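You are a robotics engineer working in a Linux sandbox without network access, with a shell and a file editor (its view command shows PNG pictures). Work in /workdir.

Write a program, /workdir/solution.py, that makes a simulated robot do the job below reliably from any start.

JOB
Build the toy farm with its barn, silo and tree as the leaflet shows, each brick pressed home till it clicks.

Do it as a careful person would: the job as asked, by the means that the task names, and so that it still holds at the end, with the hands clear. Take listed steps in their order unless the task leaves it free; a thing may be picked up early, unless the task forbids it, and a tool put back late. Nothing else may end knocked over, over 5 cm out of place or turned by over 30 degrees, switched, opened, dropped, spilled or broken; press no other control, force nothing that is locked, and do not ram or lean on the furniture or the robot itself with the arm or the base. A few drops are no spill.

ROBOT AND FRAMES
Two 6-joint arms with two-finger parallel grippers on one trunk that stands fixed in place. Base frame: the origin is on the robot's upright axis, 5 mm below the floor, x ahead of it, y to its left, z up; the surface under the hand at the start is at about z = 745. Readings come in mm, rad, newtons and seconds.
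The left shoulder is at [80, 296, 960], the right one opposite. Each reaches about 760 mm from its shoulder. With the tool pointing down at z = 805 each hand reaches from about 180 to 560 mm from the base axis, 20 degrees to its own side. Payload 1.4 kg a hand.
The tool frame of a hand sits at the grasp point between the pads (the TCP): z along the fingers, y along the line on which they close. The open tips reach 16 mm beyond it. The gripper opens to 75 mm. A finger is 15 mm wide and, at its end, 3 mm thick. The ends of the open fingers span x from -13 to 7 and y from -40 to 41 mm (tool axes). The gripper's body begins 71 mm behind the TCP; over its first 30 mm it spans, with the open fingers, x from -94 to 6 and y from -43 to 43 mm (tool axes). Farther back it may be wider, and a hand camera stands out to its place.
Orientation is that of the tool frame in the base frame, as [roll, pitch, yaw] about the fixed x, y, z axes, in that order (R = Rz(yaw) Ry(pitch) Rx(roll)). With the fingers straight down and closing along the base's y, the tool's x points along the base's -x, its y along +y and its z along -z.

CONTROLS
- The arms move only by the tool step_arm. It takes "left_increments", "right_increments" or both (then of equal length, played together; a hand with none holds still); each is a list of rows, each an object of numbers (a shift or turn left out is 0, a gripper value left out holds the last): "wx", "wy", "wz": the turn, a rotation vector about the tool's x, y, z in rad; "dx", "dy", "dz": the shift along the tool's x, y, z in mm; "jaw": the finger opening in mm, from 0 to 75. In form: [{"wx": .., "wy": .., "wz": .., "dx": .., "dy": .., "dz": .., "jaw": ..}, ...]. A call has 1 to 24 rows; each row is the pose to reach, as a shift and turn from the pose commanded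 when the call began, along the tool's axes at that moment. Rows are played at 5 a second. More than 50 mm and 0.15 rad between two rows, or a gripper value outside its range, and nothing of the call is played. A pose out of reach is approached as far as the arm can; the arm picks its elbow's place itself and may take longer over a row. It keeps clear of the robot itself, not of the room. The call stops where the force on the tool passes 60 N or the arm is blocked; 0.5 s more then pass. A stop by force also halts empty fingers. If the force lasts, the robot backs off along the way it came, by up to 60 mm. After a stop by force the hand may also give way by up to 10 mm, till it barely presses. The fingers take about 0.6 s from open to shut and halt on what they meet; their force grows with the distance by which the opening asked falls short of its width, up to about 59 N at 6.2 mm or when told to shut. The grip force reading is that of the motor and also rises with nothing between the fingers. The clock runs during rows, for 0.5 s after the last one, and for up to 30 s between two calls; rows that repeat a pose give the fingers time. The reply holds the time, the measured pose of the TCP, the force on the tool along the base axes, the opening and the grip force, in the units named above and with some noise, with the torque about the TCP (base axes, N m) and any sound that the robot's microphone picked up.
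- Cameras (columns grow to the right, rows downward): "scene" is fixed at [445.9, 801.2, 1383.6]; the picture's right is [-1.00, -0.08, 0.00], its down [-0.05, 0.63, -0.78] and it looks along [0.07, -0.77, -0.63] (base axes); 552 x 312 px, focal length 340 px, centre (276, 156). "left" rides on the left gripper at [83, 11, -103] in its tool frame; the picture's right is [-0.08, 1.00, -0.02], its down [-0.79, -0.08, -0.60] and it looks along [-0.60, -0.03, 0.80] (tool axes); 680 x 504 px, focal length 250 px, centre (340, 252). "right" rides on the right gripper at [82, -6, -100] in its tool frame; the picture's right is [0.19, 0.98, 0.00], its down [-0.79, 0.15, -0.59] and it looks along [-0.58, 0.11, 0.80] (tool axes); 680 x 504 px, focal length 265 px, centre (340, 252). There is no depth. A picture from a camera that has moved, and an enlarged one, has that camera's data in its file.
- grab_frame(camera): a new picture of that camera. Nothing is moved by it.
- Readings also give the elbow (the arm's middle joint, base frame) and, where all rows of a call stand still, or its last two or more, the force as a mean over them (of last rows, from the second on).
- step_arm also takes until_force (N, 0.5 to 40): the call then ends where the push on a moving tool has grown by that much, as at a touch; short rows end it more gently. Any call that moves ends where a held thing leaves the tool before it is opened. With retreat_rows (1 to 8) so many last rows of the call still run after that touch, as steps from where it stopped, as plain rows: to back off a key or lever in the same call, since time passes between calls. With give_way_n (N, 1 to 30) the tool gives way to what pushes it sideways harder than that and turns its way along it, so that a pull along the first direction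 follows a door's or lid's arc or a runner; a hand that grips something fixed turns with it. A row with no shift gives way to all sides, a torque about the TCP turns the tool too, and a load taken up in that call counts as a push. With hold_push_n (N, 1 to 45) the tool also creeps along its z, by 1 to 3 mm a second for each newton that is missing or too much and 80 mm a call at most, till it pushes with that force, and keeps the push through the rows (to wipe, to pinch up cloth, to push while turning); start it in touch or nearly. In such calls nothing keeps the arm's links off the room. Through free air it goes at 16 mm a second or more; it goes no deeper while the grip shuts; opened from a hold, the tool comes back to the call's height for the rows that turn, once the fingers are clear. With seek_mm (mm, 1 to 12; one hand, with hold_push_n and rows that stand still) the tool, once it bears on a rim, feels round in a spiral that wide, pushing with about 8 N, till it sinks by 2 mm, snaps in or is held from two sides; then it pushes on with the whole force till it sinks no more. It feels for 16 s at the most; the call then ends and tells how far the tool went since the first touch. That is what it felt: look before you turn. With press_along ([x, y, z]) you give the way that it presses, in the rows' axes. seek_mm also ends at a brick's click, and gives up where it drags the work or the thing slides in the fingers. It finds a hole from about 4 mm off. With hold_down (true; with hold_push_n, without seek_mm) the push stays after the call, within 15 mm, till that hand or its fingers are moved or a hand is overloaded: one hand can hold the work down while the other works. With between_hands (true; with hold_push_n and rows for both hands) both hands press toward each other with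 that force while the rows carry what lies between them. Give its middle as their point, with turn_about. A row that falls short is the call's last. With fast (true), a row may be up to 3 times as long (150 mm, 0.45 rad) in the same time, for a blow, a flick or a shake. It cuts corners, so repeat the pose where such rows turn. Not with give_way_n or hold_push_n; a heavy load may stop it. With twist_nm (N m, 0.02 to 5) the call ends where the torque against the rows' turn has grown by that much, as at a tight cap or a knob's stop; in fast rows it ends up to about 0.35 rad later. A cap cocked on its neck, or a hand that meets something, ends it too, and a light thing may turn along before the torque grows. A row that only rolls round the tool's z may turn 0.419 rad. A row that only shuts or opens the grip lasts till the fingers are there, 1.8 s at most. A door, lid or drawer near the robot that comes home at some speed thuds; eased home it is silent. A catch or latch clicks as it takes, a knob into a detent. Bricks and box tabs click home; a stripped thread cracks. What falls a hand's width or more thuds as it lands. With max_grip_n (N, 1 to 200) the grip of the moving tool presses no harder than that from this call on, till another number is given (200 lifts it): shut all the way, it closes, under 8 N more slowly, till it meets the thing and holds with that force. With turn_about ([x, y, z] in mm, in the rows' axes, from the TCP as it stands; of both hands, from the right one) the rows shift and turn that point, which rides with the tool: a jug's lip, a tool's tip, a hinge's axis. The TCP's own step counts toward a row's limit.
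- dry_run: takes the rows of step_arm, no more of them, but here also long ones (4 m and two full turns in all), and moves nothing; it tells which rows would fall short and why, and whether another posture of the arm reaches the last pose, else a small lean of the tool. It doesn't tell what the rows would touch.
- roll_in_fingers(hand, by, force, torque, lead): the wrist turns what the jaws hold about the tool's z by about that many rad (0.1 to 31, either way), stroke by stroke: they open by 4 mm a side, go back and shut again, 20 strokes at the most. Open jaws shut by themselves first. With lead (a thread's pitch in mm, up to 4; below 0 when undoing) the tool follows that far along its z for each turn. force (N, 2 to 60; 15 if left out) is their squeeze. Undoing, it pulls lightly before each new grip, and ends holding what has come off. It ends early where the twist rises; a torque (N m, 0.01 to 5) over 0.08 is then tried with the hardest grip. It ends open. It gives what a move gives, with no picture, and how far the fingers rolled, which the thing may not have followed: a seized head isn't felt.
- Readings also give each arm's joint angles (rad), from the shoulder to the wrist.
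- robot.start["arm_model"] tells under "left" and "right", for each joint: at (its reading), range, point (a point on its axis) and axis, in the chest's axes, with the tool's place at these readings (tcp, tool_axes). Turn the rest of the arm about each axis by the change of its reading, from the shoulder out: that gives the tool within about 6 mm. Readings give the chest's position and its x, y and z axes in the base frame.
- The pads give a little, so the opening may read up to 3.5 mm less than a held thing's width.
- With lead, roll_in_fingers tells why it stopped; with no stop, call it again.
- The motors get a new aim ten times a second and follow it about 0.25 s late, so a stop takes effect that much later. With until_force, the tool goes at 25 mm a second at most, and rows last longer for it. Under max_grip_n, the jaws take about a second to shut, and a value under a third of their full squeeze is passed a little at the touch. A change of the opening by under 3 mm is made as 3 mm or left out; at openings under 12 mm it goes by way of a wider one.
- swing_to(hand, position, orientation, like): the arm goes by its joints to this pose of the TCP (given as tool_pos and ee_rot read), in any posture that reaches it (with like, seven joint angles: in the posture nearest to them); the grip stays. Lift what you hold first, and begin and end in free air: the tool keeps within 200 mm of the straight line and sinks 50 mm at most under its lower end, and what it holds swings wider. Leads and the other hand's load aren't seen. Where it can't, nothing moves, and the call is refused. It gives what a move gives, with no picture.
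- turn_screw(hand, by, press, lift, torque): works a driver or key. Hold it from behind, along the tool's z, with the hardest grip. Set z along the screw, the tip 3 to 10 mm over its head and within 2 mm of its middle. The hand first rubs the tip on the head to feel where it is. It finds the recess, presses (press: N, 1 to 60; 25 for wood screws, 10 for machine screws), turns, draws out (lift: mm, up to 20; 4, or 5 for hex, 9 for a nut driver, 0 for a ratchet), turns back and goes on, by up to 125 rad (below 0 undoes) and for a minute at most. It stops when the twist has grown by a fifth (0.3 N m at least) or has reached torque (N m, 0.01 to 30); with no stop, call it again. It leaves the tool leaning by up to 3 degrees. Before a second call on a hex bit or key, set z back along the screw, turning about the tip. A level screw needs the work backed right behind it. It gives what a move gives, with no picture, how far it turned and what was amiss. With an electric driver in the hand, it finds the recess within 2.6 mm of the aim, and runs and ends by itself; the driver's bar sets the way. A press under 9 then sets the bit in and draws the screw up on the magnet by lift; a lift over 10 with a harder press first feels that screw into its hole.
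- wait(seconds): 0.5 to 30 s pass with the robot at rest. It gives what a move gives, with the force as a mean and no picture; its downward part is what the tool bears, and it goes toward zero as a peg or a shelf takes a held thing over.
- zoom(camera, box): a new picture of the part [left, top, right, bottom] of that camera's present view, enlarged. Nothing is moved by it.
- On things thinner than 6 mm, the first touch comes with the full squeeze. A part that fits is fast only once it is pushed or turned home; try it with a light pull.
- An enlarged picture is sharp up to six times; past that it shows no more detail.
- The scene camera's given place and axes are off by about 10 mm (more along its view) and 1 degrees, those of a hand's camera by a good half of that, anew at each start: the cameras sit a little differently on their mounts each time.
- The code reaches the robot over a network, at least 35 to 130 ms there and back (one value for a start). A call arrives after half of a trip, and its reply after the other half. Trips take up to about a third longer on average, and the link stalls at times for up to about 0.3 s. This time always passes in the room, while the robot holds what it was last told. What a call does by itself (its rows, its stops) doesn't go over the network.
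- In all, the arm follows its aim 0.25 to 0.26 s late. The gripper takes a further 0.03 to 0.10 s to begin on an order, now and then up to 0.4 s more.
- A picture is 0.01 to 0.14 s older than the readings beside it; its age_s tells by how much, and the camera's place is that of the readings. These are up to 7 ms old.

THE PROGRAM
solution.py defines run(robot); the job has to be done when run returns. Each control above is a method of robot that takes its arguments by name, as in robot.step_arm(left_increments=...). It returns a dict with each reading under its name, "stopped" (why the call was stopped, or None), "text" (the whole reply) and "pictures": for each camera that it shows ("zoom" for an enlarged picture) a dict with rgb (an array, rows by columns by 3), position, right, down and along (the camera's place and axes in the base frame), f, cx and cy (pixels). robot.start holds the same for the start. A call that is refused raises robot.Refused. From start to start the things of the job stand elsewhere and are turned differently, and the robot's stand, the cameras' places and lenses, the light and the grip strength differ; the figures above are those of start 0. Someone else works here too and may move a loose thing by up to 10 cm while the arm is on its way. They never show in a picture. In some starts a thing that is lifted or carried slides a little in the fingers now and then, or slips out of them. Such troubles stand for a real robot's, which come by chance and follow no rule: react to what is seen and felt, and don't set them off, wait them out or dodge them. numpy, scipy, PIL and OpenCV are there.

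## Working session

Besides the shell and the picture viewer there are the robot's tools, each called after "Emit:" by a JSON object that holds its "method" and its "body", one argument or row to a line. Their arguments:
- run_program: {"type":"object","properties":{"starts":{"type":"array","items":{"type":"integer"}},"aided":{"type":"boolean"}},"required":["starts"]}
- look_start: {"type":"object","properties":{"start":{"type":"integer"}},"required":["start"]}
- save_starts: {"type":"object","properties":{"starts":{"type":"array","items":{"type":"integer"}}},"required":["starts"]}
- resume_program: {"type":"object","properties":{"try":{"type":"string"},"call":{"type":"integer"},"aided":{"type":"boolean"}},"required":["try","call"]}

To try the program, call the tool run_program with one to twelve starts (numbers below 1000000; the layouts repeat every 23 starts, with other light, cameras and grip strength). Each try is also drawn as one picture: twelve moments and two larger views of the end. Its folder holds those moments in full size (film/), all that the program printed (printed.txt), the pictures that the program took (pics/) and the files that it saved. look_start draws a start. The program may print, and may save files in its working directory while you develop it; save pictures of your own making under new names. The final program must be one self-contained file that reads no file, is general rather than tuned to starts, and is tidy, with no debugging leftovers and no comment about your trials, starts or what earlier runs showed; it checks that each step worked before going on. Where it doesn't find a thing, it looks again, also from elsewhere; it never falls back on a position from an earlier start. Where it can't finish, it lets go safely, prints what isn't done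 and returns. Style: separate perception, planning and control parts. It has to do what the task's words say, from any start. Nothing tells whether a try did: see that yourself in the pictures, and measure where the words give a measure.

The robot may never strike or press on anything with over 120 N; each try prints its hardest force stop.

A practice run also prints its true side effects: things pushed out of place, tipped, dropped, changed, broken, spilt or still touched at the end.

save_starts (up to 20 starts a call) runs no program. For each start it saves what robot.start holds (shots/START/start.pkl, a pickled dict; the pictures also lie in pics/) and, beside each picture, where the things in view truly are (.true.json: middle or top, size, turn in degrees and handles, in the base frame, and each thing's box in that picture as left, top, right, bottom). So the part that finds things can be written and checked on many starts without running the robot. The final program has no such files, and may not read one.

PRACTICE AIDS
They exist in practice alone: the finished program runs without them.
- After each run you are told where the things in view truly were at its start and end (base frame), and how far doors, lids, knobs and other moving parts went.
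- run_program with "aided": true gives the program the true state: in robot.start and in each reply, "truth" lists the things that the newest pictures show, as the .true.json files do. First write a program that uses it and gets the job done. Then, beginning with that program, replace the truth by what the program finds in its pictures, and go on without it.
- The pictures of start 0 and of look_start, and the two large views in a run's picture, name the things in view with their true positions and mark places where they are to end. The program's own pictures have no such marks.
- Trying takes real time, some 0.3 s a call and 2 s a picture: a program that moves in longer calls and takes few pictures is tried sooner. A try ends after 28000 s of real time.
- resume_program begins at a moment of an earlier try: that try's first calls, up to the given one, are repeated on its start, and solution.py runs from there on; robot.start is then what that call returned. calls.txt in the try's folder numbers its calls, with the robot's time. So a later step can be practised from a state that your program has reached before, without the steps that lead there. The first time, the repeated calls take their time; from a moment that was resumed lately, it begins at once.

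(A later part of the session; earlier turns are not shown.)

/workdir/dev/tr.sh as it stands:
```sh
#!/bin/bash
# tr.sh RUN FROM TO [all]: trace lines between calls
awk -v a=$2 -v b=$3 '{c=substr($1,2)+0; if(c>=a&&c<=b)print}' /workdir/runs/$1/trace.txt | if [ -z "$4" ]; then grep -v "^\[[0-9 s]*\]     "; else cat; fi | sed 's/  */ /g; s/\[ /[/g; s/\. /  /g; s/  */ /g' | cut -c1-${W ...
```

Emit:
{"method": "run_program", "body": {
  "starts": [53,59,100,104,109,111,103,63]
}}

```text
start 53: the program ran to its end; ended at 1049 s after 819 calls; force stops 0; side effects: none; picture: runs/027_start53/film.png
truly, at the start (base frame, mm): beige base plate middle [488.0, 81.0, 751.0], turned -80.0 degrees; red two-by-three brick middle [380.0, 197.0, 758.0], turned 143.0 degrees; red two-by-three brick middle [374.0, -275.0, 758.0], turned 109.0 degrees; yellow two-by-two brick middle [335.0, 141.0, 758.0], turned -111.0 degrees; red two-by-three brick middle [329.0, 261.0, 758.0], turned -34.0 degrees; red two-by-three brick middle [387.0, 340.0, 758.0], turned 113.0 degrees; white three-by-six building plate middle [451.0, 462.0, 751.0], turned 162.0 degrees; red two-by-three brick middle [614.0, 96.0, 758.0], turned -94.0 degrees; grey two-by-three sloped brick middle [513.0, -191.0, 758.0], turned -24.0 degrees; grey two-by-three sloped brick middle [365.0, 22.0, 758.0], turned 64.0 degrees; grey two-by-three sloped brick middle [421.0, 245.0, 758.0], turned 88.0 degrees; grey two-by-three sloped brick middle [605.0, -212.0, 758.0], turned -95.0 degrees; white two-by-three building tile middle [349.0, 535.0, 749.0], turned -56.0 degrees; blue round brick middle [525.0, 259.0, 758.0], turned -10.0 degrees; white round brick middle [577.0, 185.0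, 758.0], turned 139.0 degrees; blue round brick middle [467.0, 581.0, 758.0], turned 165.0 degrees
truly, at the end (base frame, mm): beige base plate middle [448.0, 133.0, 751.0], turned -80.0 degrees; red two-by-three brick middle [461.0, 200.0, 783.0], turned 10.0 degrees; red two-by-three brick middle [472.0, 137.0, 783.0], turned -170.0 degrees; yellow two-by-two brick middle [474.0, 170.0, 764.0], turned -171.0 degrees; red two-by-three brick middle [461.0, 200.0, 764.0], turned 10.0 degrees; red two-by-three brick middle [472.0, 137.0, 764.0], turned 10.0 degrees; white three-by-six building plate middle [466.0, 168.0, 796.0], turned 100.0 degrees; red two-by-three brick middle [466.0, 168.0, 809.0], turned -170.0 degrees; grey two-by-three sloped brick middle [464.0, 184.0, 828.0], turned 100.0 degrees; grey two-by-three sloped brick middle [461.0, 200.0, 809.0], turned 99.0 degrees; grey two-by-three sloped brick middle [472.0, 137.0, 809.0], turned -80.0 degrees; grey two-by-three sloped brick middle [469.0, 152.0, 828.0], turned -80.0 degrees; white two-by-three building tile middle [467.0, 168.0, 839.0], turned -171.0 degrees; blue round brick middle [490.0, 75.0, 764.0], turned -80.0 degrees; white round brick middle [490.0, 75.0, 783.0], turned 100.0 degrees; blue round brick middle [490.0, 75.0, 802.0], turned 99.0 degrees
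Not done:

start 59: the program ran to its end; ended at 927 s after 793 calls; force stops 0; side effects: none; picture: runs/027_start59/film.png
truly, at the start (base frame, mm): beige base plate middle [517.0, 16.0, 748.0], turned -5.0 degrees; red two-by-three brick middle [545.0, 295.0, 755.0], turned -11.0 degrees; red two-by-three brick middle [542.0, 432.0, 755.0], turned 2.0 degrees; yellow two-by-two brick middle [315.0, 520.0, 755.0], turned 23.0 degrees; red two-by-three brick middle [381.0, 64.0, 755.0], turned -166.0 degrees; red two-by-three brick middle [592.0, -143.0, 755.0], turned -12.0 degrees; white three-by-six building plate middle [403.0, 190.0, 748.0], turned -92.0 degrees; red two-by-three brick middle [470.0, -105.0, 755.0], turned 106.0 degrees; grey two-by-three sloped brick middle [424.0, 322.0, 755.0], turned 136.0 degrees; grey two-by-three sloped brick middle [510.0, 224.0, 755.0], turned -84.0 degrees; grey two-by-three sloped brick middle [442.0, -255.0, 755.0], turned -173.0 degrees; grey two-by-three sloped brick middle [281.0, 370.0, 755.0], turned 16.0 degrees; white two-by-three building tile middle [658.0, 436.0, 746.0], turned 118.0 degrees; blue round brick middle [312.0, 23.0, 755.0], turned -168.0 degrees; white round brick middle [572.0, -210.0, 755.0], turned -117.0 degrees; blue round brick middle [466.0, 367.0, 755.0], turned 14.0 degrees
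truly, at the end (base frame, mm): beige base plate middle [415.0, 35.0, 748.0], turned -7.0 degrees; red two-by-three brick middle [354.0, 66.0, 780.0], turned -97.0 degrees; red two-by-three brick middle [418.0, 59.0, 780.0], turned -97.0 degrees; yellow two-by-two brick middle [387.0, 70.0, 761.0], turned -7.0 degrees; red two-by-three brick middle [418.0, 58.0, 761.0], turned -97.0 degrees; red two-by-three brick middle [386.0, 62.0, 806.0], turned 83.0 degrees; white three-by-six building plate middle [386.0, 62.0, 793.0], turned -7.0 degrees; red two-by-three brick middle [354.0, 66.0, 761.0], turned 83.0 degrees; grey two-by-three sloped brick middle [370.0, 64.0, 825.0], turned 173.0 degrees; grey two-by-three sloped brick middle [418.0, 59.0, 806.0], turned -7.0 degrees; grey two-by-three sloped brick middle [354.0, 66.0, 806.0], turned 173.0 degrees; grey two-by-three sloped brick middle [402.0, 61.0, 825.0], turned -7.0 degrees; blue round brick middle [482.0, 59.0, 800.0], turned 173.0 degrees; white round brick middle [482.0, 59.0, 780.0], turned -97.0 degrees; blue round brick middle [482.0, 59.0, 761.0], turned -7.0 degrees; white round brick middle [482.0, 59.0, 819.0], turned 173.0 degrees
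Not done:

start 100: the program ran to its end; ended at 836 s after 699 calls; force stops 0; side effects: none; picture: runs/027_start100/film.png
truly, at the start (base frame, mm): beige base plate middle [422.0, 71.0, 744.0], turned -61.0 degrees; red two-by-three brick middle [323.0, -275.0, 751.0], turned -18.0 degrees; red two-by-three brick middle [481.0, -107.0, 751.0], turned 29.0 degrees; yellow two-by-two brick middle [403.0, -139.0, 751.0], turned -69.0 degrees; red two-by-three brick middle [577.0, 24.0, 751.0], turned -36.0 degrees; red two-by-three brick middle [407.0, -383.0, 751.0], turned -149.0 degrees; white three-by-six building plate middle [262.0, 391.0, 744.0], turned -128.0 degrees; red two-by-three brick middle [673.0, -193.0, 751.0], turned 83.0 degrees; grey two-by-three sloped brick middle [301.0, 156.0, 751.0], turned -90.0 degrees; grey two-by-three sloped brick middle [412.0, 381.0, 751.0], turned 151.0 degrees; grey two-by-three sloped brick middle [365.0, -71.0, 751.0], turned 27.0 degrees; grey two-by-three sloped brick middle [588.0, 108.0, 751.0], turned -121.0 degrees; white two-by-three building tile middle [407.0, 498.0, 742.0], turned -161.0 degrees; blue round brick middle [469.0, 220.0, 751.0], turned -67.0 degrees; white round brick middle [579.0, -340.0, 751.0], turned -63.0 degrees; blue round brick middle [308.0, -60.0, 751.0], turned 94.0 degrees
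truly, at the end (base frame, mm): beige base plate middle [420.0, 71.0, 744.0], turned -61.0 degrees; red two-by-three brick middle [441.0, 83.0, 757.0], turned 29.0 degrees; red two-by-three brick middle [410.0, 139.0, 757.0], turned 29.0 degrees; yellow two-by-two brick middle [432.0, 115.0, 757.0], turned -61.0 degrees; red two-by-three brick middle [441.0, 83.0, 776.0], turned 29.0 degrees; white three-by-six building plate middle [425.0, 111.0, 789.0], turned 119.0 degrees; red two-by-three brick middle [425.0, 111.0, 802.0], turned -151.0 degrees; grey two-by-three sloped brick middle [441.0, 83.0, 802.0], turned -61.0 degrees; grey two-by-three sloped brick middle [410.0, 139.0, 802.0], turned 119.0 degrees; grey two-by-three sloped brick middle [418.0, 125.0, 821.0], turned 119.0 degrees; grey two-by-three sloped brick middle [433.0, 97.0, 821.0], turned -61.0 degrees; white two-by-three building tile middle [425.0, 111.0, 832.0], turned -151.0 degrees; blue round brick middle [479.0, 31.0, 796.0], turned -61.0 degrees; white round brick middle [479.0, 31.0, 776.0], turned -61.0 degrees; blue round brick middle [479.0, 31.0, 757.0], turned 119.0 degrees; white round brick middle [479.0, 31.0, 815.0], turned -61.0 degrees
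Not done:

start 104: the program ran to its end; ended at 982 s after 834 calls; force stops 0; side effects: none; picture: runs/027_start104/film.png
truly, at the start (base frame, mm): beige base plate middle [391.0, -2.0, 741.0], turned 18.0 degrees; red two-by-three brick middle [531.0, -186.0, 747.0], turned 60.0 degrees; red two-by-three brick middle [559.0, 120.0, 747.0], turned -118.0 degrees; yellow two-by-two brick middle [581.0, -13.0, 747.0], turned -26.0 degrees; red two-by-three brick middle [364.0, 143.0, 747.0], turned -77.0 degrees; red two-by-three brick middle [256.0, 425.0, 747.0], turned -63.0 degrees; white three-by-six building plate middle [413.0, 374.0, 741.0], turned -86.0 degrees; red two-by-three brick middle [604.0, 476.0, 747.0], turned -25.0 degrees; grey two-by-three sloped brick middle [437.0, -332.0, 747.0], turned 96.0 degrees; grey two-by-three sloped brick middle [303.0, 528.0, 747.0], turned 107.0 degrees; grey two-by-three sloped brick middle [581.0, -133.0, 747.0], turned 61.0 degrees; grey two-by-three sloped brick middle [430.0, -241.0, 747.0], turned 45.0 degrees; white two-by-three building tile middle [557.0, 279.0, 739.0], turned 35.0 degrees; blue round brick middle [419.0, 497.0, 747.0], turned 176.0 degrees; white round brick middle [575.0, 180.0, 747.0], turned -38.0 degrees; blue round brick middle [505.0, 31.0, 747.0], turned 23.0 degrees
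truly, at the end (base frame, mm): beige base plate middle [384.0, 0.0, 741.0], turned 16.0 degrees; red two-by-three brick middle [391.0, -23.0, 754.0], turned 106.0 degrees; red two-by-three brick middle [453.0, -5.0, 773.0], turned -74.0 degrees; yellow two-by-two brick middle [424.0, -22.0, 754.0], turned -74.0 degrees; red two-by-three brick middle [453.0, -5.0, 754.0], turned -74.0 degrees; red two-by-three brick middle [391.0, -23.0, 773.0], turned 106.0 degrees; white three-by-six building plate middle [422.0, -14.0, 786.0], turned -164.0 degrees; red two-by-three brick middle [422.0, -14.0, 799.0], turned 106.0 degrees; grey two-by-three sloped brick middle [406.0, -19.0, 818.0], turned -164.0 degrees; grey two-by-three sloped brick middle [437.0, -10.0, 818.0], turned 16.0 degrees; grey two-by-three sloped brick middle [453.0, -5.0, 798.0], turned 16.0 degrees; white two-by-three building tile middle [422.0, -14.0, 828.0], turned -74.0 degrees; blue round brick middle [332.0, -48.0, 754.0], turned 106.0 degrees; white round brick middle [332.0, -49.0, 811.0], turned -74.0 degrees; blue round brick middle [332.0, -49.0, 792.0], turned 16.0 degrees; white round brick middle [332.0, -48.0, 773.0], turned -74.0 degrees
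Not done:

start 109: the program ran to its end; ended at 1265 s after 999 calls; force stops 0; side effects: none; picture: runs/027_start109/film.png
truly, at the start (base frame, mm): beige base plate middle [542.0, 104.0, 748.0], turned -72.0 degrees; red two-by-three brick middle [443.0, -148.0, 754.0], turned -29.0 degrees; red two-by-three brick middle [457.0, -351.0, 754.0], turned -128.0 degrees; yellow two-by-two brick middle [615.0, 234.0, 754.0], turned 151.0 degrees; red two-by-three brick middle [402.0, -253.0, 754.0], turned 93.0 degrees; red two-by-three brick middle [630.0, -52.0, 754.0], turned -20.0 degrees; white three-by-six building plate middle [405.0, 318.0, 748.0], turned -17.0 degrees; red two-by-three brick middle [649.0, -278.0, 754.0], turned -149.0 degrees; grey two-by-three sloped brick middle [430.0, -4.0, 754.0], turned 51.0 degrees; grey two-by-three sloped brick middle [659.0, 10.0, 754.0], turned -16.0 degrees; grey two-by-three sloped brick middle [478.0, -241.0, 754.0], turned -11.0 degrees; grey two-by-three sloped brick middle [700.0, 454.0, 754.0], turned -8.0 degrees; white two-by-three building tile middle [378.0, 488.0, 746.0], turned -129.0 degrees; blue round brick middle [407.0, 385.0, 754.0], turned -4.0 degrees; white round brick middle [497.0, 375.0, 754.0], turned 40.0 degrees; blue round brick middle [605.0, 527.0, 754.0], turned 68.0 degrees
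truly, at the end (base frame, mm): beige base plate middle [455.0, 157.0, 748.0], turned -73.0 degrees; red two-by-three brick middle [459.0, 225.0, 780.0], turned 17.0 degrees; red two-by-three brick middle [478.0, 164.0, 761.0], turned -163.0 degrees; yellow two-by-two brick middle [476.0, 197.0, 761.0], turned 107.0 degrees; red two-by-three brick middle [459.0, 225.0, 761.0], turned -163.0 degrees; red two-by-three brick middle [469.0, 194.0, 805.0], turned 17.0 degrees; white three-by-six building plate middle [469.0, 194.0, 793.0], turned -73.0 degrees; red two-by-three brick middle [478.0, 164.0, 780.0], turned -163.0 degrees; grey two-by-three sloped brick middle [459.0, 225.0, 805.0], turned 107.0 degrees; grey two-by-three sloped brick middle [473.0, 179.0, 825.0], turned -73.0 degrees; grey two-by-three sloped brick middle [478.0, 164.0, 805.0], turned -73.0 degrees; grey two-by-three sloped brick middle [464.0, 210.0, 825.0], turned 107.0 degrees; white two-by-three building tile middle [469.0, 194.0, 835.0], turned -163.0 degrees; blue round brick middle [504.0, 105.0, 761.0], turned -73.0 degrees; white round brick middle [504.0, 105.0, 780.0], turned 17.0 degrees; blue round brick middle [504.0, 105.0, 799.0], turned 17.0 degrees
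Not done:

start 111: the program ran to its end; ended at 1199 s after 974 calls; force stops 0; side effects: none; picture: runs/027_start111/film.png
truly, at the start (base frame, mm): beige base plate middle [418.0, 108.0, 749.0], turned -94.0 degrees; red two-by-three brick middle [529.0, -98.0, 756.0], turned -102.0 degrees; red two-by-three brick middle [372.0, 358.0, 756.0], turned -158.0 degrees; yellow two-by-two brick middle [458.0, -154.0, 756.0], turned 21.0 degrees; red two-by-three brick middle [291.0, -256.0, 756.0], turned -66.0 degrees; red two-by-three brick middle [577.0, 226.0, 756.0], turned 101.0 degrees; white three-by-six building plate middle [464.0, 458.0, 749.0], turned 95.0 degrees; red two-by-three brick middle [367.0, -255.0, 756.0], turned -178.0 degrees; grey two-by-three sloped brick middle [324.0, 584.0, 756.0], turned 120.0 degrees; grey two-by-three sloped brick middle [565.0, 121.0, 756.0], turned -127.0 degrees; grey two-by-three sloped brick middle [392.0, 285.0, 756.0], turned 3.0 degrees; grey two-by-three sloped brick middle [309.0, -9.0, 756.0], turned -131.0 degrees; white two-by-three building tile middle [323.0, 227.0, 747.0], turned -68.0 degrees; blue round brick middle [409.0, -28.0, 756.0], turned -47.0 degrees; white round brick middle [418.0, -301.0, 756.0], turned 136.0 degrees; blue round brick middle [626.0, -292.0, 756.0], turned -39.0 degrees
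truly, at the end (base frame, mm): beige base plate middle [416.0, 108.0, 749.0], turned -95.0 degrees; red two-by-three brick middle [440.0, 106.0, 781.0], turned -5.0 degrees; red two-by-three brick middle [446.0, 170.0, 762.0], turned 175.0 degrees; yellow two-by-two brick middle [451.0, 137.0, 762.0], turned -5.0 degrees; red two-by-three brick middle [440.0, 106.0, 762.0], turned -5.0 degrees; white three-by-six building plate middle [443.0, 138.0, 794.0], turned -95.0 degrees; grey two-by-three sloped brick middle [445.0, 154.0, 826.0], turned 85.0 degrees; grey two-by-three sloped brick middle [442.0, 122.0, 826.0], turned -95.0 degrees; grey two-by-three sloped brick middle [440.0, 106.0, 807.0], turned -95.0 degrees; grey two-by-three sloped brick middle [446.0, 170.0, 807.0], turned 85.0 degrees; white two-by-three building tile middle [443.0, 138.0, 837.0], turned -5.0 degrees; blue round brick middle [442.0, 42.0, 762.0], turned -5.0 degrees; white round brick middle [442.0, 42.0, 820.0], turned 175.0 degrees; blue round brick middle [442.0, 42.0, 801.0], turned -5.0 degrees; white round brick middle [442.0, 42.0, 781.0], turned 85.0 degrees; grey round brick middle [442.0, 42.0, 839.0], turned 84.0 degrees
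Giving up: a brown round is missing.
Not done: brown round of step 10, green beam of step 10, green brick of step 10

start 103: the program ran to its end; ended at 1124 s after 889 calls; force stops 0; side effects: none; picture: runs/027_start103/film.png
truly, at the start (base frame, mm): beige base plate middle [444.0, 62.0, 740.0], turned 20.0 degrees; red two-by-three brick middle [216.0, 471.0, 746.0], turned 97.0 degrees; red two-by-three brick middle [314.0, 297.0, 746.0], turned -92.0 degrees; yellow two-by-two brick middle [300.0, 381.0, 746.0], turned -106.0 degrees; red two-by-three brick middle [584.0, -4.0, 746.0], turned -159.0 degrees; red two-by-three brick middle [451.0, -307.0, 746.0], turned -105.0 degrees; white three-by-six building plate middle [347.0, 544.0, 740.0], turned -32.0 degrees; red two-by-three brick middle [251.0, 205.0, 746.0], turned 115.0 degrees; grey two-by-three sloped brick middle [437.0, -227.0, 746.0], turned 45.0 degrees; grey two-by-three sloped brick middle [618.0, -82.0, 746.0], turned 63.0 degrees; grey two-by-three sloped brick middle [521.0, -107.0, 746.0], turned 146.0 degrees; grey two-by-three sloped brick middle [638.0, -157.0, 746.0], turned 163.0 degrees; white two-by-three building tile middle [446.0, 502.0, 738.0], turned -81.0 degrees; blue round brick middle [351.0, 246.0, 746.0], turned -29.0 degrees; white round brick middle [303.0, 103.0, 746.0], turned 172.0 degrees; blue round brick middle [261.0, 319.0, 746.0], turned 144.0 degrees
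truly, at the end (base frame, mm): beige base plate middle [437.0, 63.0, 740.0], turned 21.0 degrees; red two-by-three brick middle [505.0, 63.0, 753.0], turned 111.0 degrees; yellow two-by-two brick middle [478.0, 44.0, 753.0], turned -159.0 degrees; red two-by-three brick middle [475.0, 52.0, 797.0], turned -69.0 degrees; red two-by-three brick middle [445.0, 41.0, 753.0], turned -70.0 degrees; white three-by-six building plate middle [475.0, 52.0, 785.0], turned 21.0 degrees; red two-by-three brick middle [445.0, 41.0, 772.0], turned 110.0 degrees; grey two-by-three sloped brick middle [505.0, 63.0, 798.0], turned 21.0 degrees; grey two-by-three sloped brick middle [460.0, 46.0, 817.0], turned -160.0 degrees; grey two-by-three sloped brick middle [445.0, 41.0, 797.0], turned -159.0 degrees; white two-by-three building tile middle [475.0, 52.0, 827.0], turned -69.0 degrees; blue round brick middle [388.0, 11.0, 753.0], turned -69.0 degrees; white round brick middle [388.0, 11.0, 810.0], turned -159.0 degrees; blue round brick middle [388.0, 11.0, 791.0], turned 111.0 degrees; white round brick middle [388.0, 11.0, 772.0], turned 21.0 degrees; grey round brick middle [388.0, 11.0, 830.0], turned -159.0 degrees
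Not done:

start 63: the program ran to its end; ended at 1177 s after 985 calls; force stops 0; side effects: none; picture: runs/027_start63/film.png
truly, at the start (base frame, mm): beige base plate middle [542.0, 104.0, 748.0], turned -72.0 degrees; red two-by-three brick middle [443.0, -148.0, 754.0], turned -29.0 degrees; red two-by-three brick middle [457.0, -351.0, 754.0], turned -128.0 degrees; yellow two-by-two brick middle [615.0, 234.0, 754.0], turned 151.0 degrees; red two-by-three brick middle [402.0, -253.0, 754.0], turned 93.0 degrees; red two-by-three brick middle [630.0, -52.0, 754.0], turned -20.0 degrees; white three-by-six building plate middle [405.0, 318.0, 748.0], turned -17.0 degrees; red two-by-three brick middle [649.0, -278.0, 754.0], turned -149.0 degrees; grey two-by-three sloped brick middle [430.0, -4.0, 754.0], turned 51.0 degrees; grey two-by-three sloped brick middle [659.0, 10.0, 754.0], turned -16.0 degrees; grey two-by-three sloped brick middle [478.0, -241.0, 754.0], turned -11.0 degrees; grey two-by-three sloped brick middle [700.0, 454.0, 754.0], turned -8.0 degrees; white two-by-three building tile middle [378.0, 488.0, 746.0], turned -129.0 degrees; blue round brick middle [407.0, 385.0, 754.0], turned -4.0 degrees; white round brick middle [497.0, 375.0, 754.0], turned 40.0 degrees; blue round brick middle [605.0, 527.0, 754.0], turned 68.0 degrees
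truly, at the end (base frame, mm): beige base plate middle [448.0, 151.0, 748.0], turned -73.0 degrees; red two-by-three brick middle [452.0, 220.0, 780.0], turned 17.0 degrees; red two-by-three brick middle [471.0, 158.0, 761.0], turned -163.0 degrees; red two-by-three brick middle [452.0, 220.0, 761.0], turned -163.0 degrees; red two-by-three brick middle [461.0, 189.0, 805.0], turned 17.0 degrees; white three-by-six building plate middle [461.0, 189.0, 793.0], turned -73.0 degrees; red two-by-three brick middle [471.0, 158.0, 780.0], turned -163.0 degrees; grey two-by-three sloped brick middle [452.0, 219.0, 805.0], turned 107.0 degrees; grey two-by-three sloped brick middle [466.0, 174.0, 825.0], turned -73.0 degrees; grey two-by-three sloped brick middle [471.0, 158.0, 805.0], turned -73.0 degrees; grey two-by-three sloped brick middle [457.0, 204.0, 825.0], turned 107.0 degrees; white two-by-three building tile middle [461.0, 189.0, 835.0], turned -163.0 degrees; blue round brick middle [497.0, 99.0, 761.0], turned -73.0 degrees; white round brick middle [497.0, 99.0, 780.0], turned 17.0 degrees; blue round brick middle [497.0, 100.0, 799.0], turned 17.0 degrees; white round brick middle [497.0, 100.0, 818.0], turned 17.0 degrees
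Not done:
```

```bash
cd /workdir && python dev/sum.py '027_*'
```

```text
027_start100 836s   <slid 127>tp 12 12p 12 18 p 12 12 d 12 12t <slid 496>  <POP542> x xt   t
027_start103 1124s  18 x18t 18<192 left arm did not get there: out of reach><196 red brick is not where it was> 30 24 ...T311:38p 18p x18 18pp 24p 24 xxx24t 18 18 18 18 18t 12 18 12t
027_start104 982s  18p 12t 18 12<243 left arm did not get there: out of reach> 18 x24 12p 12 12 12 x12 x12t  12 12 12 .T704:24 12 x.x 12t
027_start109 1264s pSp 18 x12tp 18p 18p 18 24 x18dp 18p 18dp 18dp 18 18t 12 18p 12  12tp .T860:46T874:46T887:46T900:46T918:46 12 12t
027_start111 1199s  12p 12t 18p<190 right arm did not get there: stopped in row 10 (right hand):><190 DROPPED red brick [311.2 -84.7  16. ] [196.  -91.4  14.5   1> 18 12 30 18p 18 24 <slid 447><slid 450>24p 18 18t  12 12 <POP672>T675:24 12t <758 left arm did not get there: stopped in row 4 (left hand): th><758 DROPPED brown round [362.5  66.5  72. ] [ 43.8 -48.7  72.2  >
027_start53 1049s pS 18 .T149:24 18 18p 18 .38 x18d 18 12p 18dp xx18 18t 12 12 12p 12 12t 12 12 x18t
027_start59 927s pS 12 12t 18 12 12<282 white plate is not where it was> 18 p 12 12 x12 12p t 12  <POP588> x<POP645><slid 655>12 12t   t
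027_start63 1177s pSp 18 12tp .T230:24p 18p x<slid 343>18 30 xxx18dp 18p x18dp x18dp 18 18t 12 12p 12 12 12<POP840>T841:24p 12 18 12t
```

```bash
cd /workdir && W=220 dev/tr.sh 027_start111 183 215; echo ......; W=220 dev/tr.sh 027_start111 748 800
```

```text
[183 246s] close look 0.97 0.85 [0 0 0 0 -0 -0.] z 0.36
[183 246s] approach True [-0.2 0 0.2] 0.04
[186 249s] close look 0.97 0.77 [0.6 -0.2 0.3 0 -0 -0 ] z 0.56
[187 251s] gripped 46.7 [-0.2 0.4 0.6 -0.1 -0.3 -0.1]
[188 252s] PUT red brick [309.7 -83.8 742.9]
[189 255s] TEXT step_arm ['stopped in row 10 (right hand): the held thing left the tool; the commanded pose is now the measured one']
[190 256s] TEXT swing_to ['stopped (right hand): the held thing left the tool; the commanded pose is now the measured one']
[190 256s] SETBACK the right arm did not get there: stopped in row 10 (right hand): the held thing left the tool; the commanded pose is now the measured one
[190 256s] DROPPED red brick [311.2 -84.7 16 ] [196 -91.4 14.5 1 ]
[192 258s] SEARCH ['red brick'] [311.2 -84.7 743 ]
[194 260s] new red brick [313.3 -81.7 752.5] 27.13 0.96 0.95 []
[194 260s] PICK red brick left [313.3 -81.7 752.5] tilt 8.0 width 31.5
[197 270s] close look 0.97 0.82 [0 -0 -0 -0 -0 0.] z -0.06
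[197 270s] approach True [-0.1 -1.5 0 ] 0.03
[201 274s] close look 0.91 0.73 [0 -0.1 0.2 -0.1 -0 0 ] z 0.12
[208 280s] gripped 30.8 [-1.5 4.1 0.7 -0.2 0.1 -0.6]
[209 281s] PLACE red brick of step 3 left [0 0 0.]
[211 284s] in hand 0.83 0.62 [0.5 -0 -0.8 0 -0 -0 ]
[211 284s] sighting 0.31 4
[211 284s] hover [-5 5.4 18.7 0.6 0.3 -1 ]
[215 287s] in hand 0.86 0.59 [0 -0 -0 0 -0 -0.]
[215 287s] aligned [-0.37, 2.41, 6.11, 0.46, -0.06, -0.18]
......
[754 935s] gripped 30.8 [4.9 -2.3 0.9 0.5 0.4 0.1]
[755 936s] PLACE brown round of step 10 left [0 0 0.]
[757 943s] TEXT step_arm ['heard: thud', 'stopped in row 4 (left hand): the held thing left the tool; the commanded pose is now the measured one']
[758 944s] SETBACK the left arm did not get there: stopped in row 4 (left hand): the held thing left the tool; the commanded pose is now the measured one
[758 944s] DROPPED brown round [362.5 66.5 72 ] [43.8 -48.7 72.2 1 ]
[760 946s] SEARCH ['brown round'] [362.5 66.5 743.3]
[762 949s] SEARCH ['brown round'] [362.5 66.5 743.3]
[764 953s] SEARCH ['brown round'] [362.5 66.5 743.3]
```

```bash
cd /workdir && W=200 dev/tr.sh 027_start109 835 925
```

```text
[837 1074s] close look 0.81 0.73 [0.1 -0 -0.1 -0 -0 0 ] z -0.62
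[837 1074s] approach True [-2 -0.9 -0.6] -0.19
[840 1076s] close look 0.78 0.63 [0.2 0.4 0.9 0 -0 0.1] z 0.26
[841 1078s] gripped 30.6 [0.8 -0.4 0.8 -0.2 -0 -0 ]
[842 1079s] PLACE brown round of step 10 left [0 0 0.]
[844 1082s] in hand 0.7 0.68 [-0 -0 -0.1 0 -0 0 ]
[844 1082s] sighting 0.37 19
[844 1082s] hover [0.3 -2.3 17.9 -0.4 -0.2 -0.5]
[848 1084s] in hand 0.65 0.66 [-0 -0 0 0 -0 0.1]
[848 1084s] aligned [0.63, 1.15, 7.94, 0.05, 0.04, 0.06]
[851 1086s] in hand 0.63 0.66 [0 -0 -0 -0 -0 -0.1]
[851 1086s] aligned [1.71, -1.6, 8.22, -0.58, -0.13, 0.11]
[853 1088s] in hand 0.68 0.69 [0.2 0 -0.3 -0 -0 -0 ]
[853 1088s] touch brown round [0.21, -0.08, 0.06, 0.09, 0.43, 0.13] [-3.5 1.4 18.7]
[858 1092s] in hand 0.6 0.7 [0.1 -0 -0.2 0 -0 0 ]
[858 1092s] pressed so far 30 [-0.03, 0.01, 0.05, 0.0, 0.06, -0.01] [0.9 -1.3 28 ]
[859 1095s] released [2.1 -1.7 -1.3 -0.3 -0.3 0 ] 39.6
[860 1096s] TIP PRESS brown round of step 10 left [48 -48 29.8] 180.0 open 1
[862 1100s] last built 0.84 0.72 [0.07, 0.1, -0.37, 0.26, 0.18, 0.17]
[867 1106s] tip press 12 [4.2 -2.1 14.3] [0.7 -0.2 -1.3 0.1 0.2 0.1]
[868 1107s] tip press 18 [3.1 -1.3 19.2] [1.1 -0.3 -0.2 0 -0.1 0.1]
[869 1108s] tip press 24 [3 -0.5 24.6] [0.4 0.5 0.3 0.1 0.1 0 ]
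[870 1109s] tip press 30 [0.2 0.8 28.8] [-0.7 1.4 -0.8 0.3 0.2 0 ]
[871 1110s] tip press 38 [2.2 -1.3 37.7] [-1.3 2.5 -1.2 0.2 -0.1 0 ]
[872 1111s] tip press 46 [1.9 -0.1 44.7] [-0.7 2.8 0.3 0.2 -0.3 0 ]
[874 1114s] TIP PRESS grey round of step 9 left [64 32 106.6] 164.0 open 1
[876 1119s] last built 0.84 1.05 [-0.0, 0.08, -0.15, 0.12, 0.23, 0.1]
[880 1124s] tip press 12 [0.7 0.7 13 ] [0.6 -0.6 -0.8 0.1 -0.4 0 ]
[881 1125s] tip press 18 [1.1 -0.9 18.3] [1.6 -0.5 0.5 0.1 -0.3 0.1]
[882 1126s] tip press 24 [-2.1 1.1 23.6] [0.6 0.1 0.7 0.3 0.2 -0 ]
[883 1127s] tip press 30 [3.6 -1.7 29.8] [-0.8 0.7 -3.2 0.3 0.3 -0 ]
[884 1128s] tip press 38 [-2.7 1.9 36.4] [-1.2 0.9 -1.6 0.2 -0 0 ]
[885 1129s] tip press 46 [2 -1.8 37.8] [-0.8 0.8 -1.5 0.2 -0.2 -0 ]
[887 1133s] TIP PRESS white tile of step 7 left [-32 24 96.] 180.0 open 1
[889 1137s] last built 0.97 0.97 [0.01, -0.01, -0.0, -0.31, -0.24, 0.01]
[893 1142s] tip press 12 [-2.3 0.8 12.1] [0.9 -1 3.4 0.1 -0.2 0.2]
[894 1143s] tip press 18 [-0.3 1.5 18.6] [1.3 -0.8 4.5 0.2 -0.1 0.2]
[895 1144s] tip press 24 [-1.6 -0.4 24.1] [1.2 -0.5 5.5 0.2 -0.1 0.2]
[896 1145s] tip press 30 [-2.6 0.6 29 ] [-1 0.7 1.3 0.6 0.8 0.1]
[897 1146s] tip press 38 [3.1 -1.1 39.7] [-1 0.9 2.8 0.3 0.2 0.1]
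[898 1147s] tip press 46 [7 -1.1 45.8] [-0.6 1.4 4.2 0.4 -0 0.1]
[900 1150s] TIP PRESS grey slope of step 6 left [-21.5 24 93.8] 180.0 open 1
[902 1152s] last built 1.0 1.0 [-0.11, -0.0, -7.09, -0.04, 0.06, 0.06]
[911 1161s] tip press 12 [-3.7 0.4 11.4] [1.5 0.4 12.2 0.2 -0.2 0.1]
[912 1162s] tip press 18 [3.4 -1 19.6] [2.1 0.5 13.5 0.3 -0.1 0 ]
[913 1163s] tip press 24 [-2.9 0.9 25.1] [2.4 0.7 14.6 0.4 0.1 0 ]
[914 1164s] tip press 30 [-0.7 -0.3 28.7] [0.1 1.7 11.2 0.6 0.7 -0 ]
[915 1165s] tip press 38 [3.2 -0.2 38.8] [0.1 2 12 0.4 -0.2 0 ]
[916 1166s] tip press 46 [2 1 44.2] [0.7 2.2 13.5 0.5 -0.2 0 ]
[918 1169s] TIP PRESS grey slope of step 6 left [-42.5 24 93.8] 180.0 open 1
[920 1171s] last built 0.97 0.97 [0.53, 0.02, 0.33, 0.21, -2.14, -0.06]
[924 1176s] tip press 12 [-0.4 0.5 13.9] [-0.4 -1.3 5.2 0 0 -0 ]
[925 1177s] tip press 18 [0.7 0.1 18.3] [-0.2 -1.1 6.5 0.1 -0.1 -0 ]
```

```bash
cd /workdir && ls runs/027_start111/film runs/027_start111 | head -80; W=200 dev/tr.sh 027_start109 925 1000; grep -n "85[0-9]\b" runs/027_start109/calls.txt | head -20
```

```text
runs/027_start111:
calls.txt
film
film.png
log.pkl
pics
printed.txt
solution.py
state_101.pkl
state_134.pkl
state_146.pkl
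state_179.pkl
state_190.pkl
state_2.pkl
state_238.pkl
state_267.pkl
state_307.pkl
state_34.pkl
state_347.pkl
state_363.pkl
state_387.pkl
state_430.pkl
state_465.pkl
state_479.pkl
state_506.pkl
state_553.pkl
state_564.pkl
state_584.pkl
state_613.pkl
state_643.pkl
state_67.pkl
state_675.pkl
state_691.pkl
state_728.pkl
state_741.pkl
state_758.pkl
state_87.pkl
trace.txt

runs/027_start111/film:
00_0s.png
01_47s.png
02_84s.png
03_140s.png
04_202s.png
05_285s.png
06_397s.png
07_552s.png
08_726s.png
09_898s.png
10_1049s.png
11_1199s.png
[925 1177s] tip press 18 [0.7 0.1 18.3] [-0.2 -1.1 6.5 0.1 -0.1 -0 ]
[926 1178s] tip press 24 [-1.1 0.6 24.4] [0.2 -0.9 7.9 0.2 -0.2 -0 ]
[927 1179s] tip press 30 [2.9 -0.5 30 ] [-1.6 0.2 6.1 0.5 0.5 -0 ]
[928 1180s] tip press 38 [-2.9 2.2 36.8] [-2.1 0.9 5 0.3 0.1 0 ]
[929 1181s] tip press 46 [-1.9 1.6 45.3] [-1.8 1.3 6.7 0.4 0 0 ]
[931 1184s] PICK green beam left [493.3 484.6 750.5] tilt 8.0 width 31.5
[933 1191s] close look 0.96 0.89 [0 0 -0 0 -0 -0.] z -0.25
[933 1191s] approach True [0.6 -1.2 0.6] -0.11
[936 1193s] close look 0.95 0.85 [-0.6 1 -0.5 -0 0 0.2] z -0.69
[939 1196s] gripped 30.8 [-0.9 0.3 -0.5 -0.1 -0.2 -0.3]
[940 1197s] PLACE green beam of step 10 left [0 0 0.]
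[943 1204s] in hand 0.89 0.77 [-0.7 -0 -0.3 -0 -0 -0 ]
[943 1204s] sighting 0.2 20
[943 1204s] hover [-0.4 -1.5 16.5 -0.1 0.3 0.1]
[947 1207s] in hand 0.88 0.79 [-0 -0 0.1 -0 -0 0 ]
[947 1207s] aligned [1.08, -0.12, 6.31, -0.08, 0.14, -0.11]
[958 1215s] in hand 0.86 0.78 [0 0 -0 0 -0 0.]
[958 1215s] aligned [1.87, 1.84, 10.68, 0.1, 0.34, -0.09]
[960 1217s] in hand 0.87 0.8 [-0 0 -0 0 -0 -0.]
[960 1217s] touch green beam [0.34, -0.03, 0.59, -0.71, 1.23, 0.0] [0.2 1.3 7.9]
[961 1218s] TEXT step_arm ['heard: click']
[962 1218s] in hand 0.88 0.8 [-0 -0 0 -0 -0 0.]
[962 1218s] press 12 [0.36, -0.03, -0.45, -0.07, 0.3, -0.02] [0.9 0.7 13.2]
[963 1220s] released [0.2 -0.6 -2.3 -0.1 0 -0 ] 39.6
[964 1221s] PICK green brick left [372.4 -54 751.4] tilt 8.0 width 31.5
[966 1226s] close look 0.96 0.94 [0 -0 -0 0 -0 0.] z -0.37
[966 1226s] approach True [-1.9 -2.2 -0.4] 0.36
[969 1228s] close look 0.96 0.71 [1.9 0.7 -0 0 -0 0.1] z -0.38
[971 1231s] gripped 30.8 [0.2 0.7 0.7 -0.1 -0.1 0.2]
[972 1232s] PLACE green brick of step 10 left [0 0 0.]
[974 1236s] in hand 0.79 0.61 [0 0 -0.5 -0 0 0 ]
[974 1236s] sighting 0.24 21
[974 1236s] hover [3.1 2.1 23.6 0.6 -0.4 0.1]
[976 1237s] in hand 0.79 0.62 [0.1 0 -0.1 0 0 -0 ]
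[976 1237s] aligned [1.03, 1.2, 6.92, 0.29, 0.04, -0.25]
[978 1238s] in hand 0.81 0.63 [-0.1 -0 0.1 -0 0 0 ]
[978 1238s] aligned [0.5, 0.63, 6.85, 0.19, 0.16, -0.26]
[980 1240s] in hand 0.77 0.59 [0 0 -0 0 -0 0.]
[980 1240s] touch green brick [0.47, -0.04, 0.87, -0.31, 0.71, -0.15] [-1.3 0.7 7.7]
[981 1241s] TEXT step_arm ['heard: click']
[982 1241s] in hand 0.84 0.59 [-0 -0 -0 0 -0 -0.]
[982 1241s] press 12 [0.5, -0.08, -0.42, -0.09, 0.43, 0.12] [2.4 -1.8 12.9]
[983 1243s] released [1.2 -0.7 -0.1 -0 0.1 0 ] 39.6
[984 1245s] TIP PRESS green brick of step 10 left [48 -48 68.2] 180.0 open 0
[986 1246s] last built 0.8 0.96 [0.16, 0.07, -0.25, 0.19, 0.27, -0.02]
[994 1254s] tip press 12 [2.8 -1.1 14.6] [1 0.2 -1.9 0 -0.2 0.2]
[995 1256s] tip press 18 [0.7 -0.7 17.5] [1.6 0.5 -0.5 0.1 -0.3 0.3]
[996 1256s] tip press 24 [1 -0.2 24.8] [1.2 1 0.6 0.3 -0.1 0.2]
[999 1264s] real 1646.75 cpu 92.79
649:649 852.0 s step_arm
650:650 852.1 s zoom
651:651 853.5 s step_arm
652:652 854.4 s step_arm
653:653 854.5 s zoom
654:654 856.1 s step_arm
655:655 857.1 s step_arm
850:850 1086.4 s step_arm
851:851 1086.5 s zoom
852:852 1088.2 s step_arm
853:853 1088.3 s zoom
854:854 1089.4 s step_arm
855:855 1090.4 s step_arm
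856:856 1091.4 s step_arm
857:857 1092.4 s step_arm
858:858 1092.5 s zoom
859:859 1095.2 s step_arm
```

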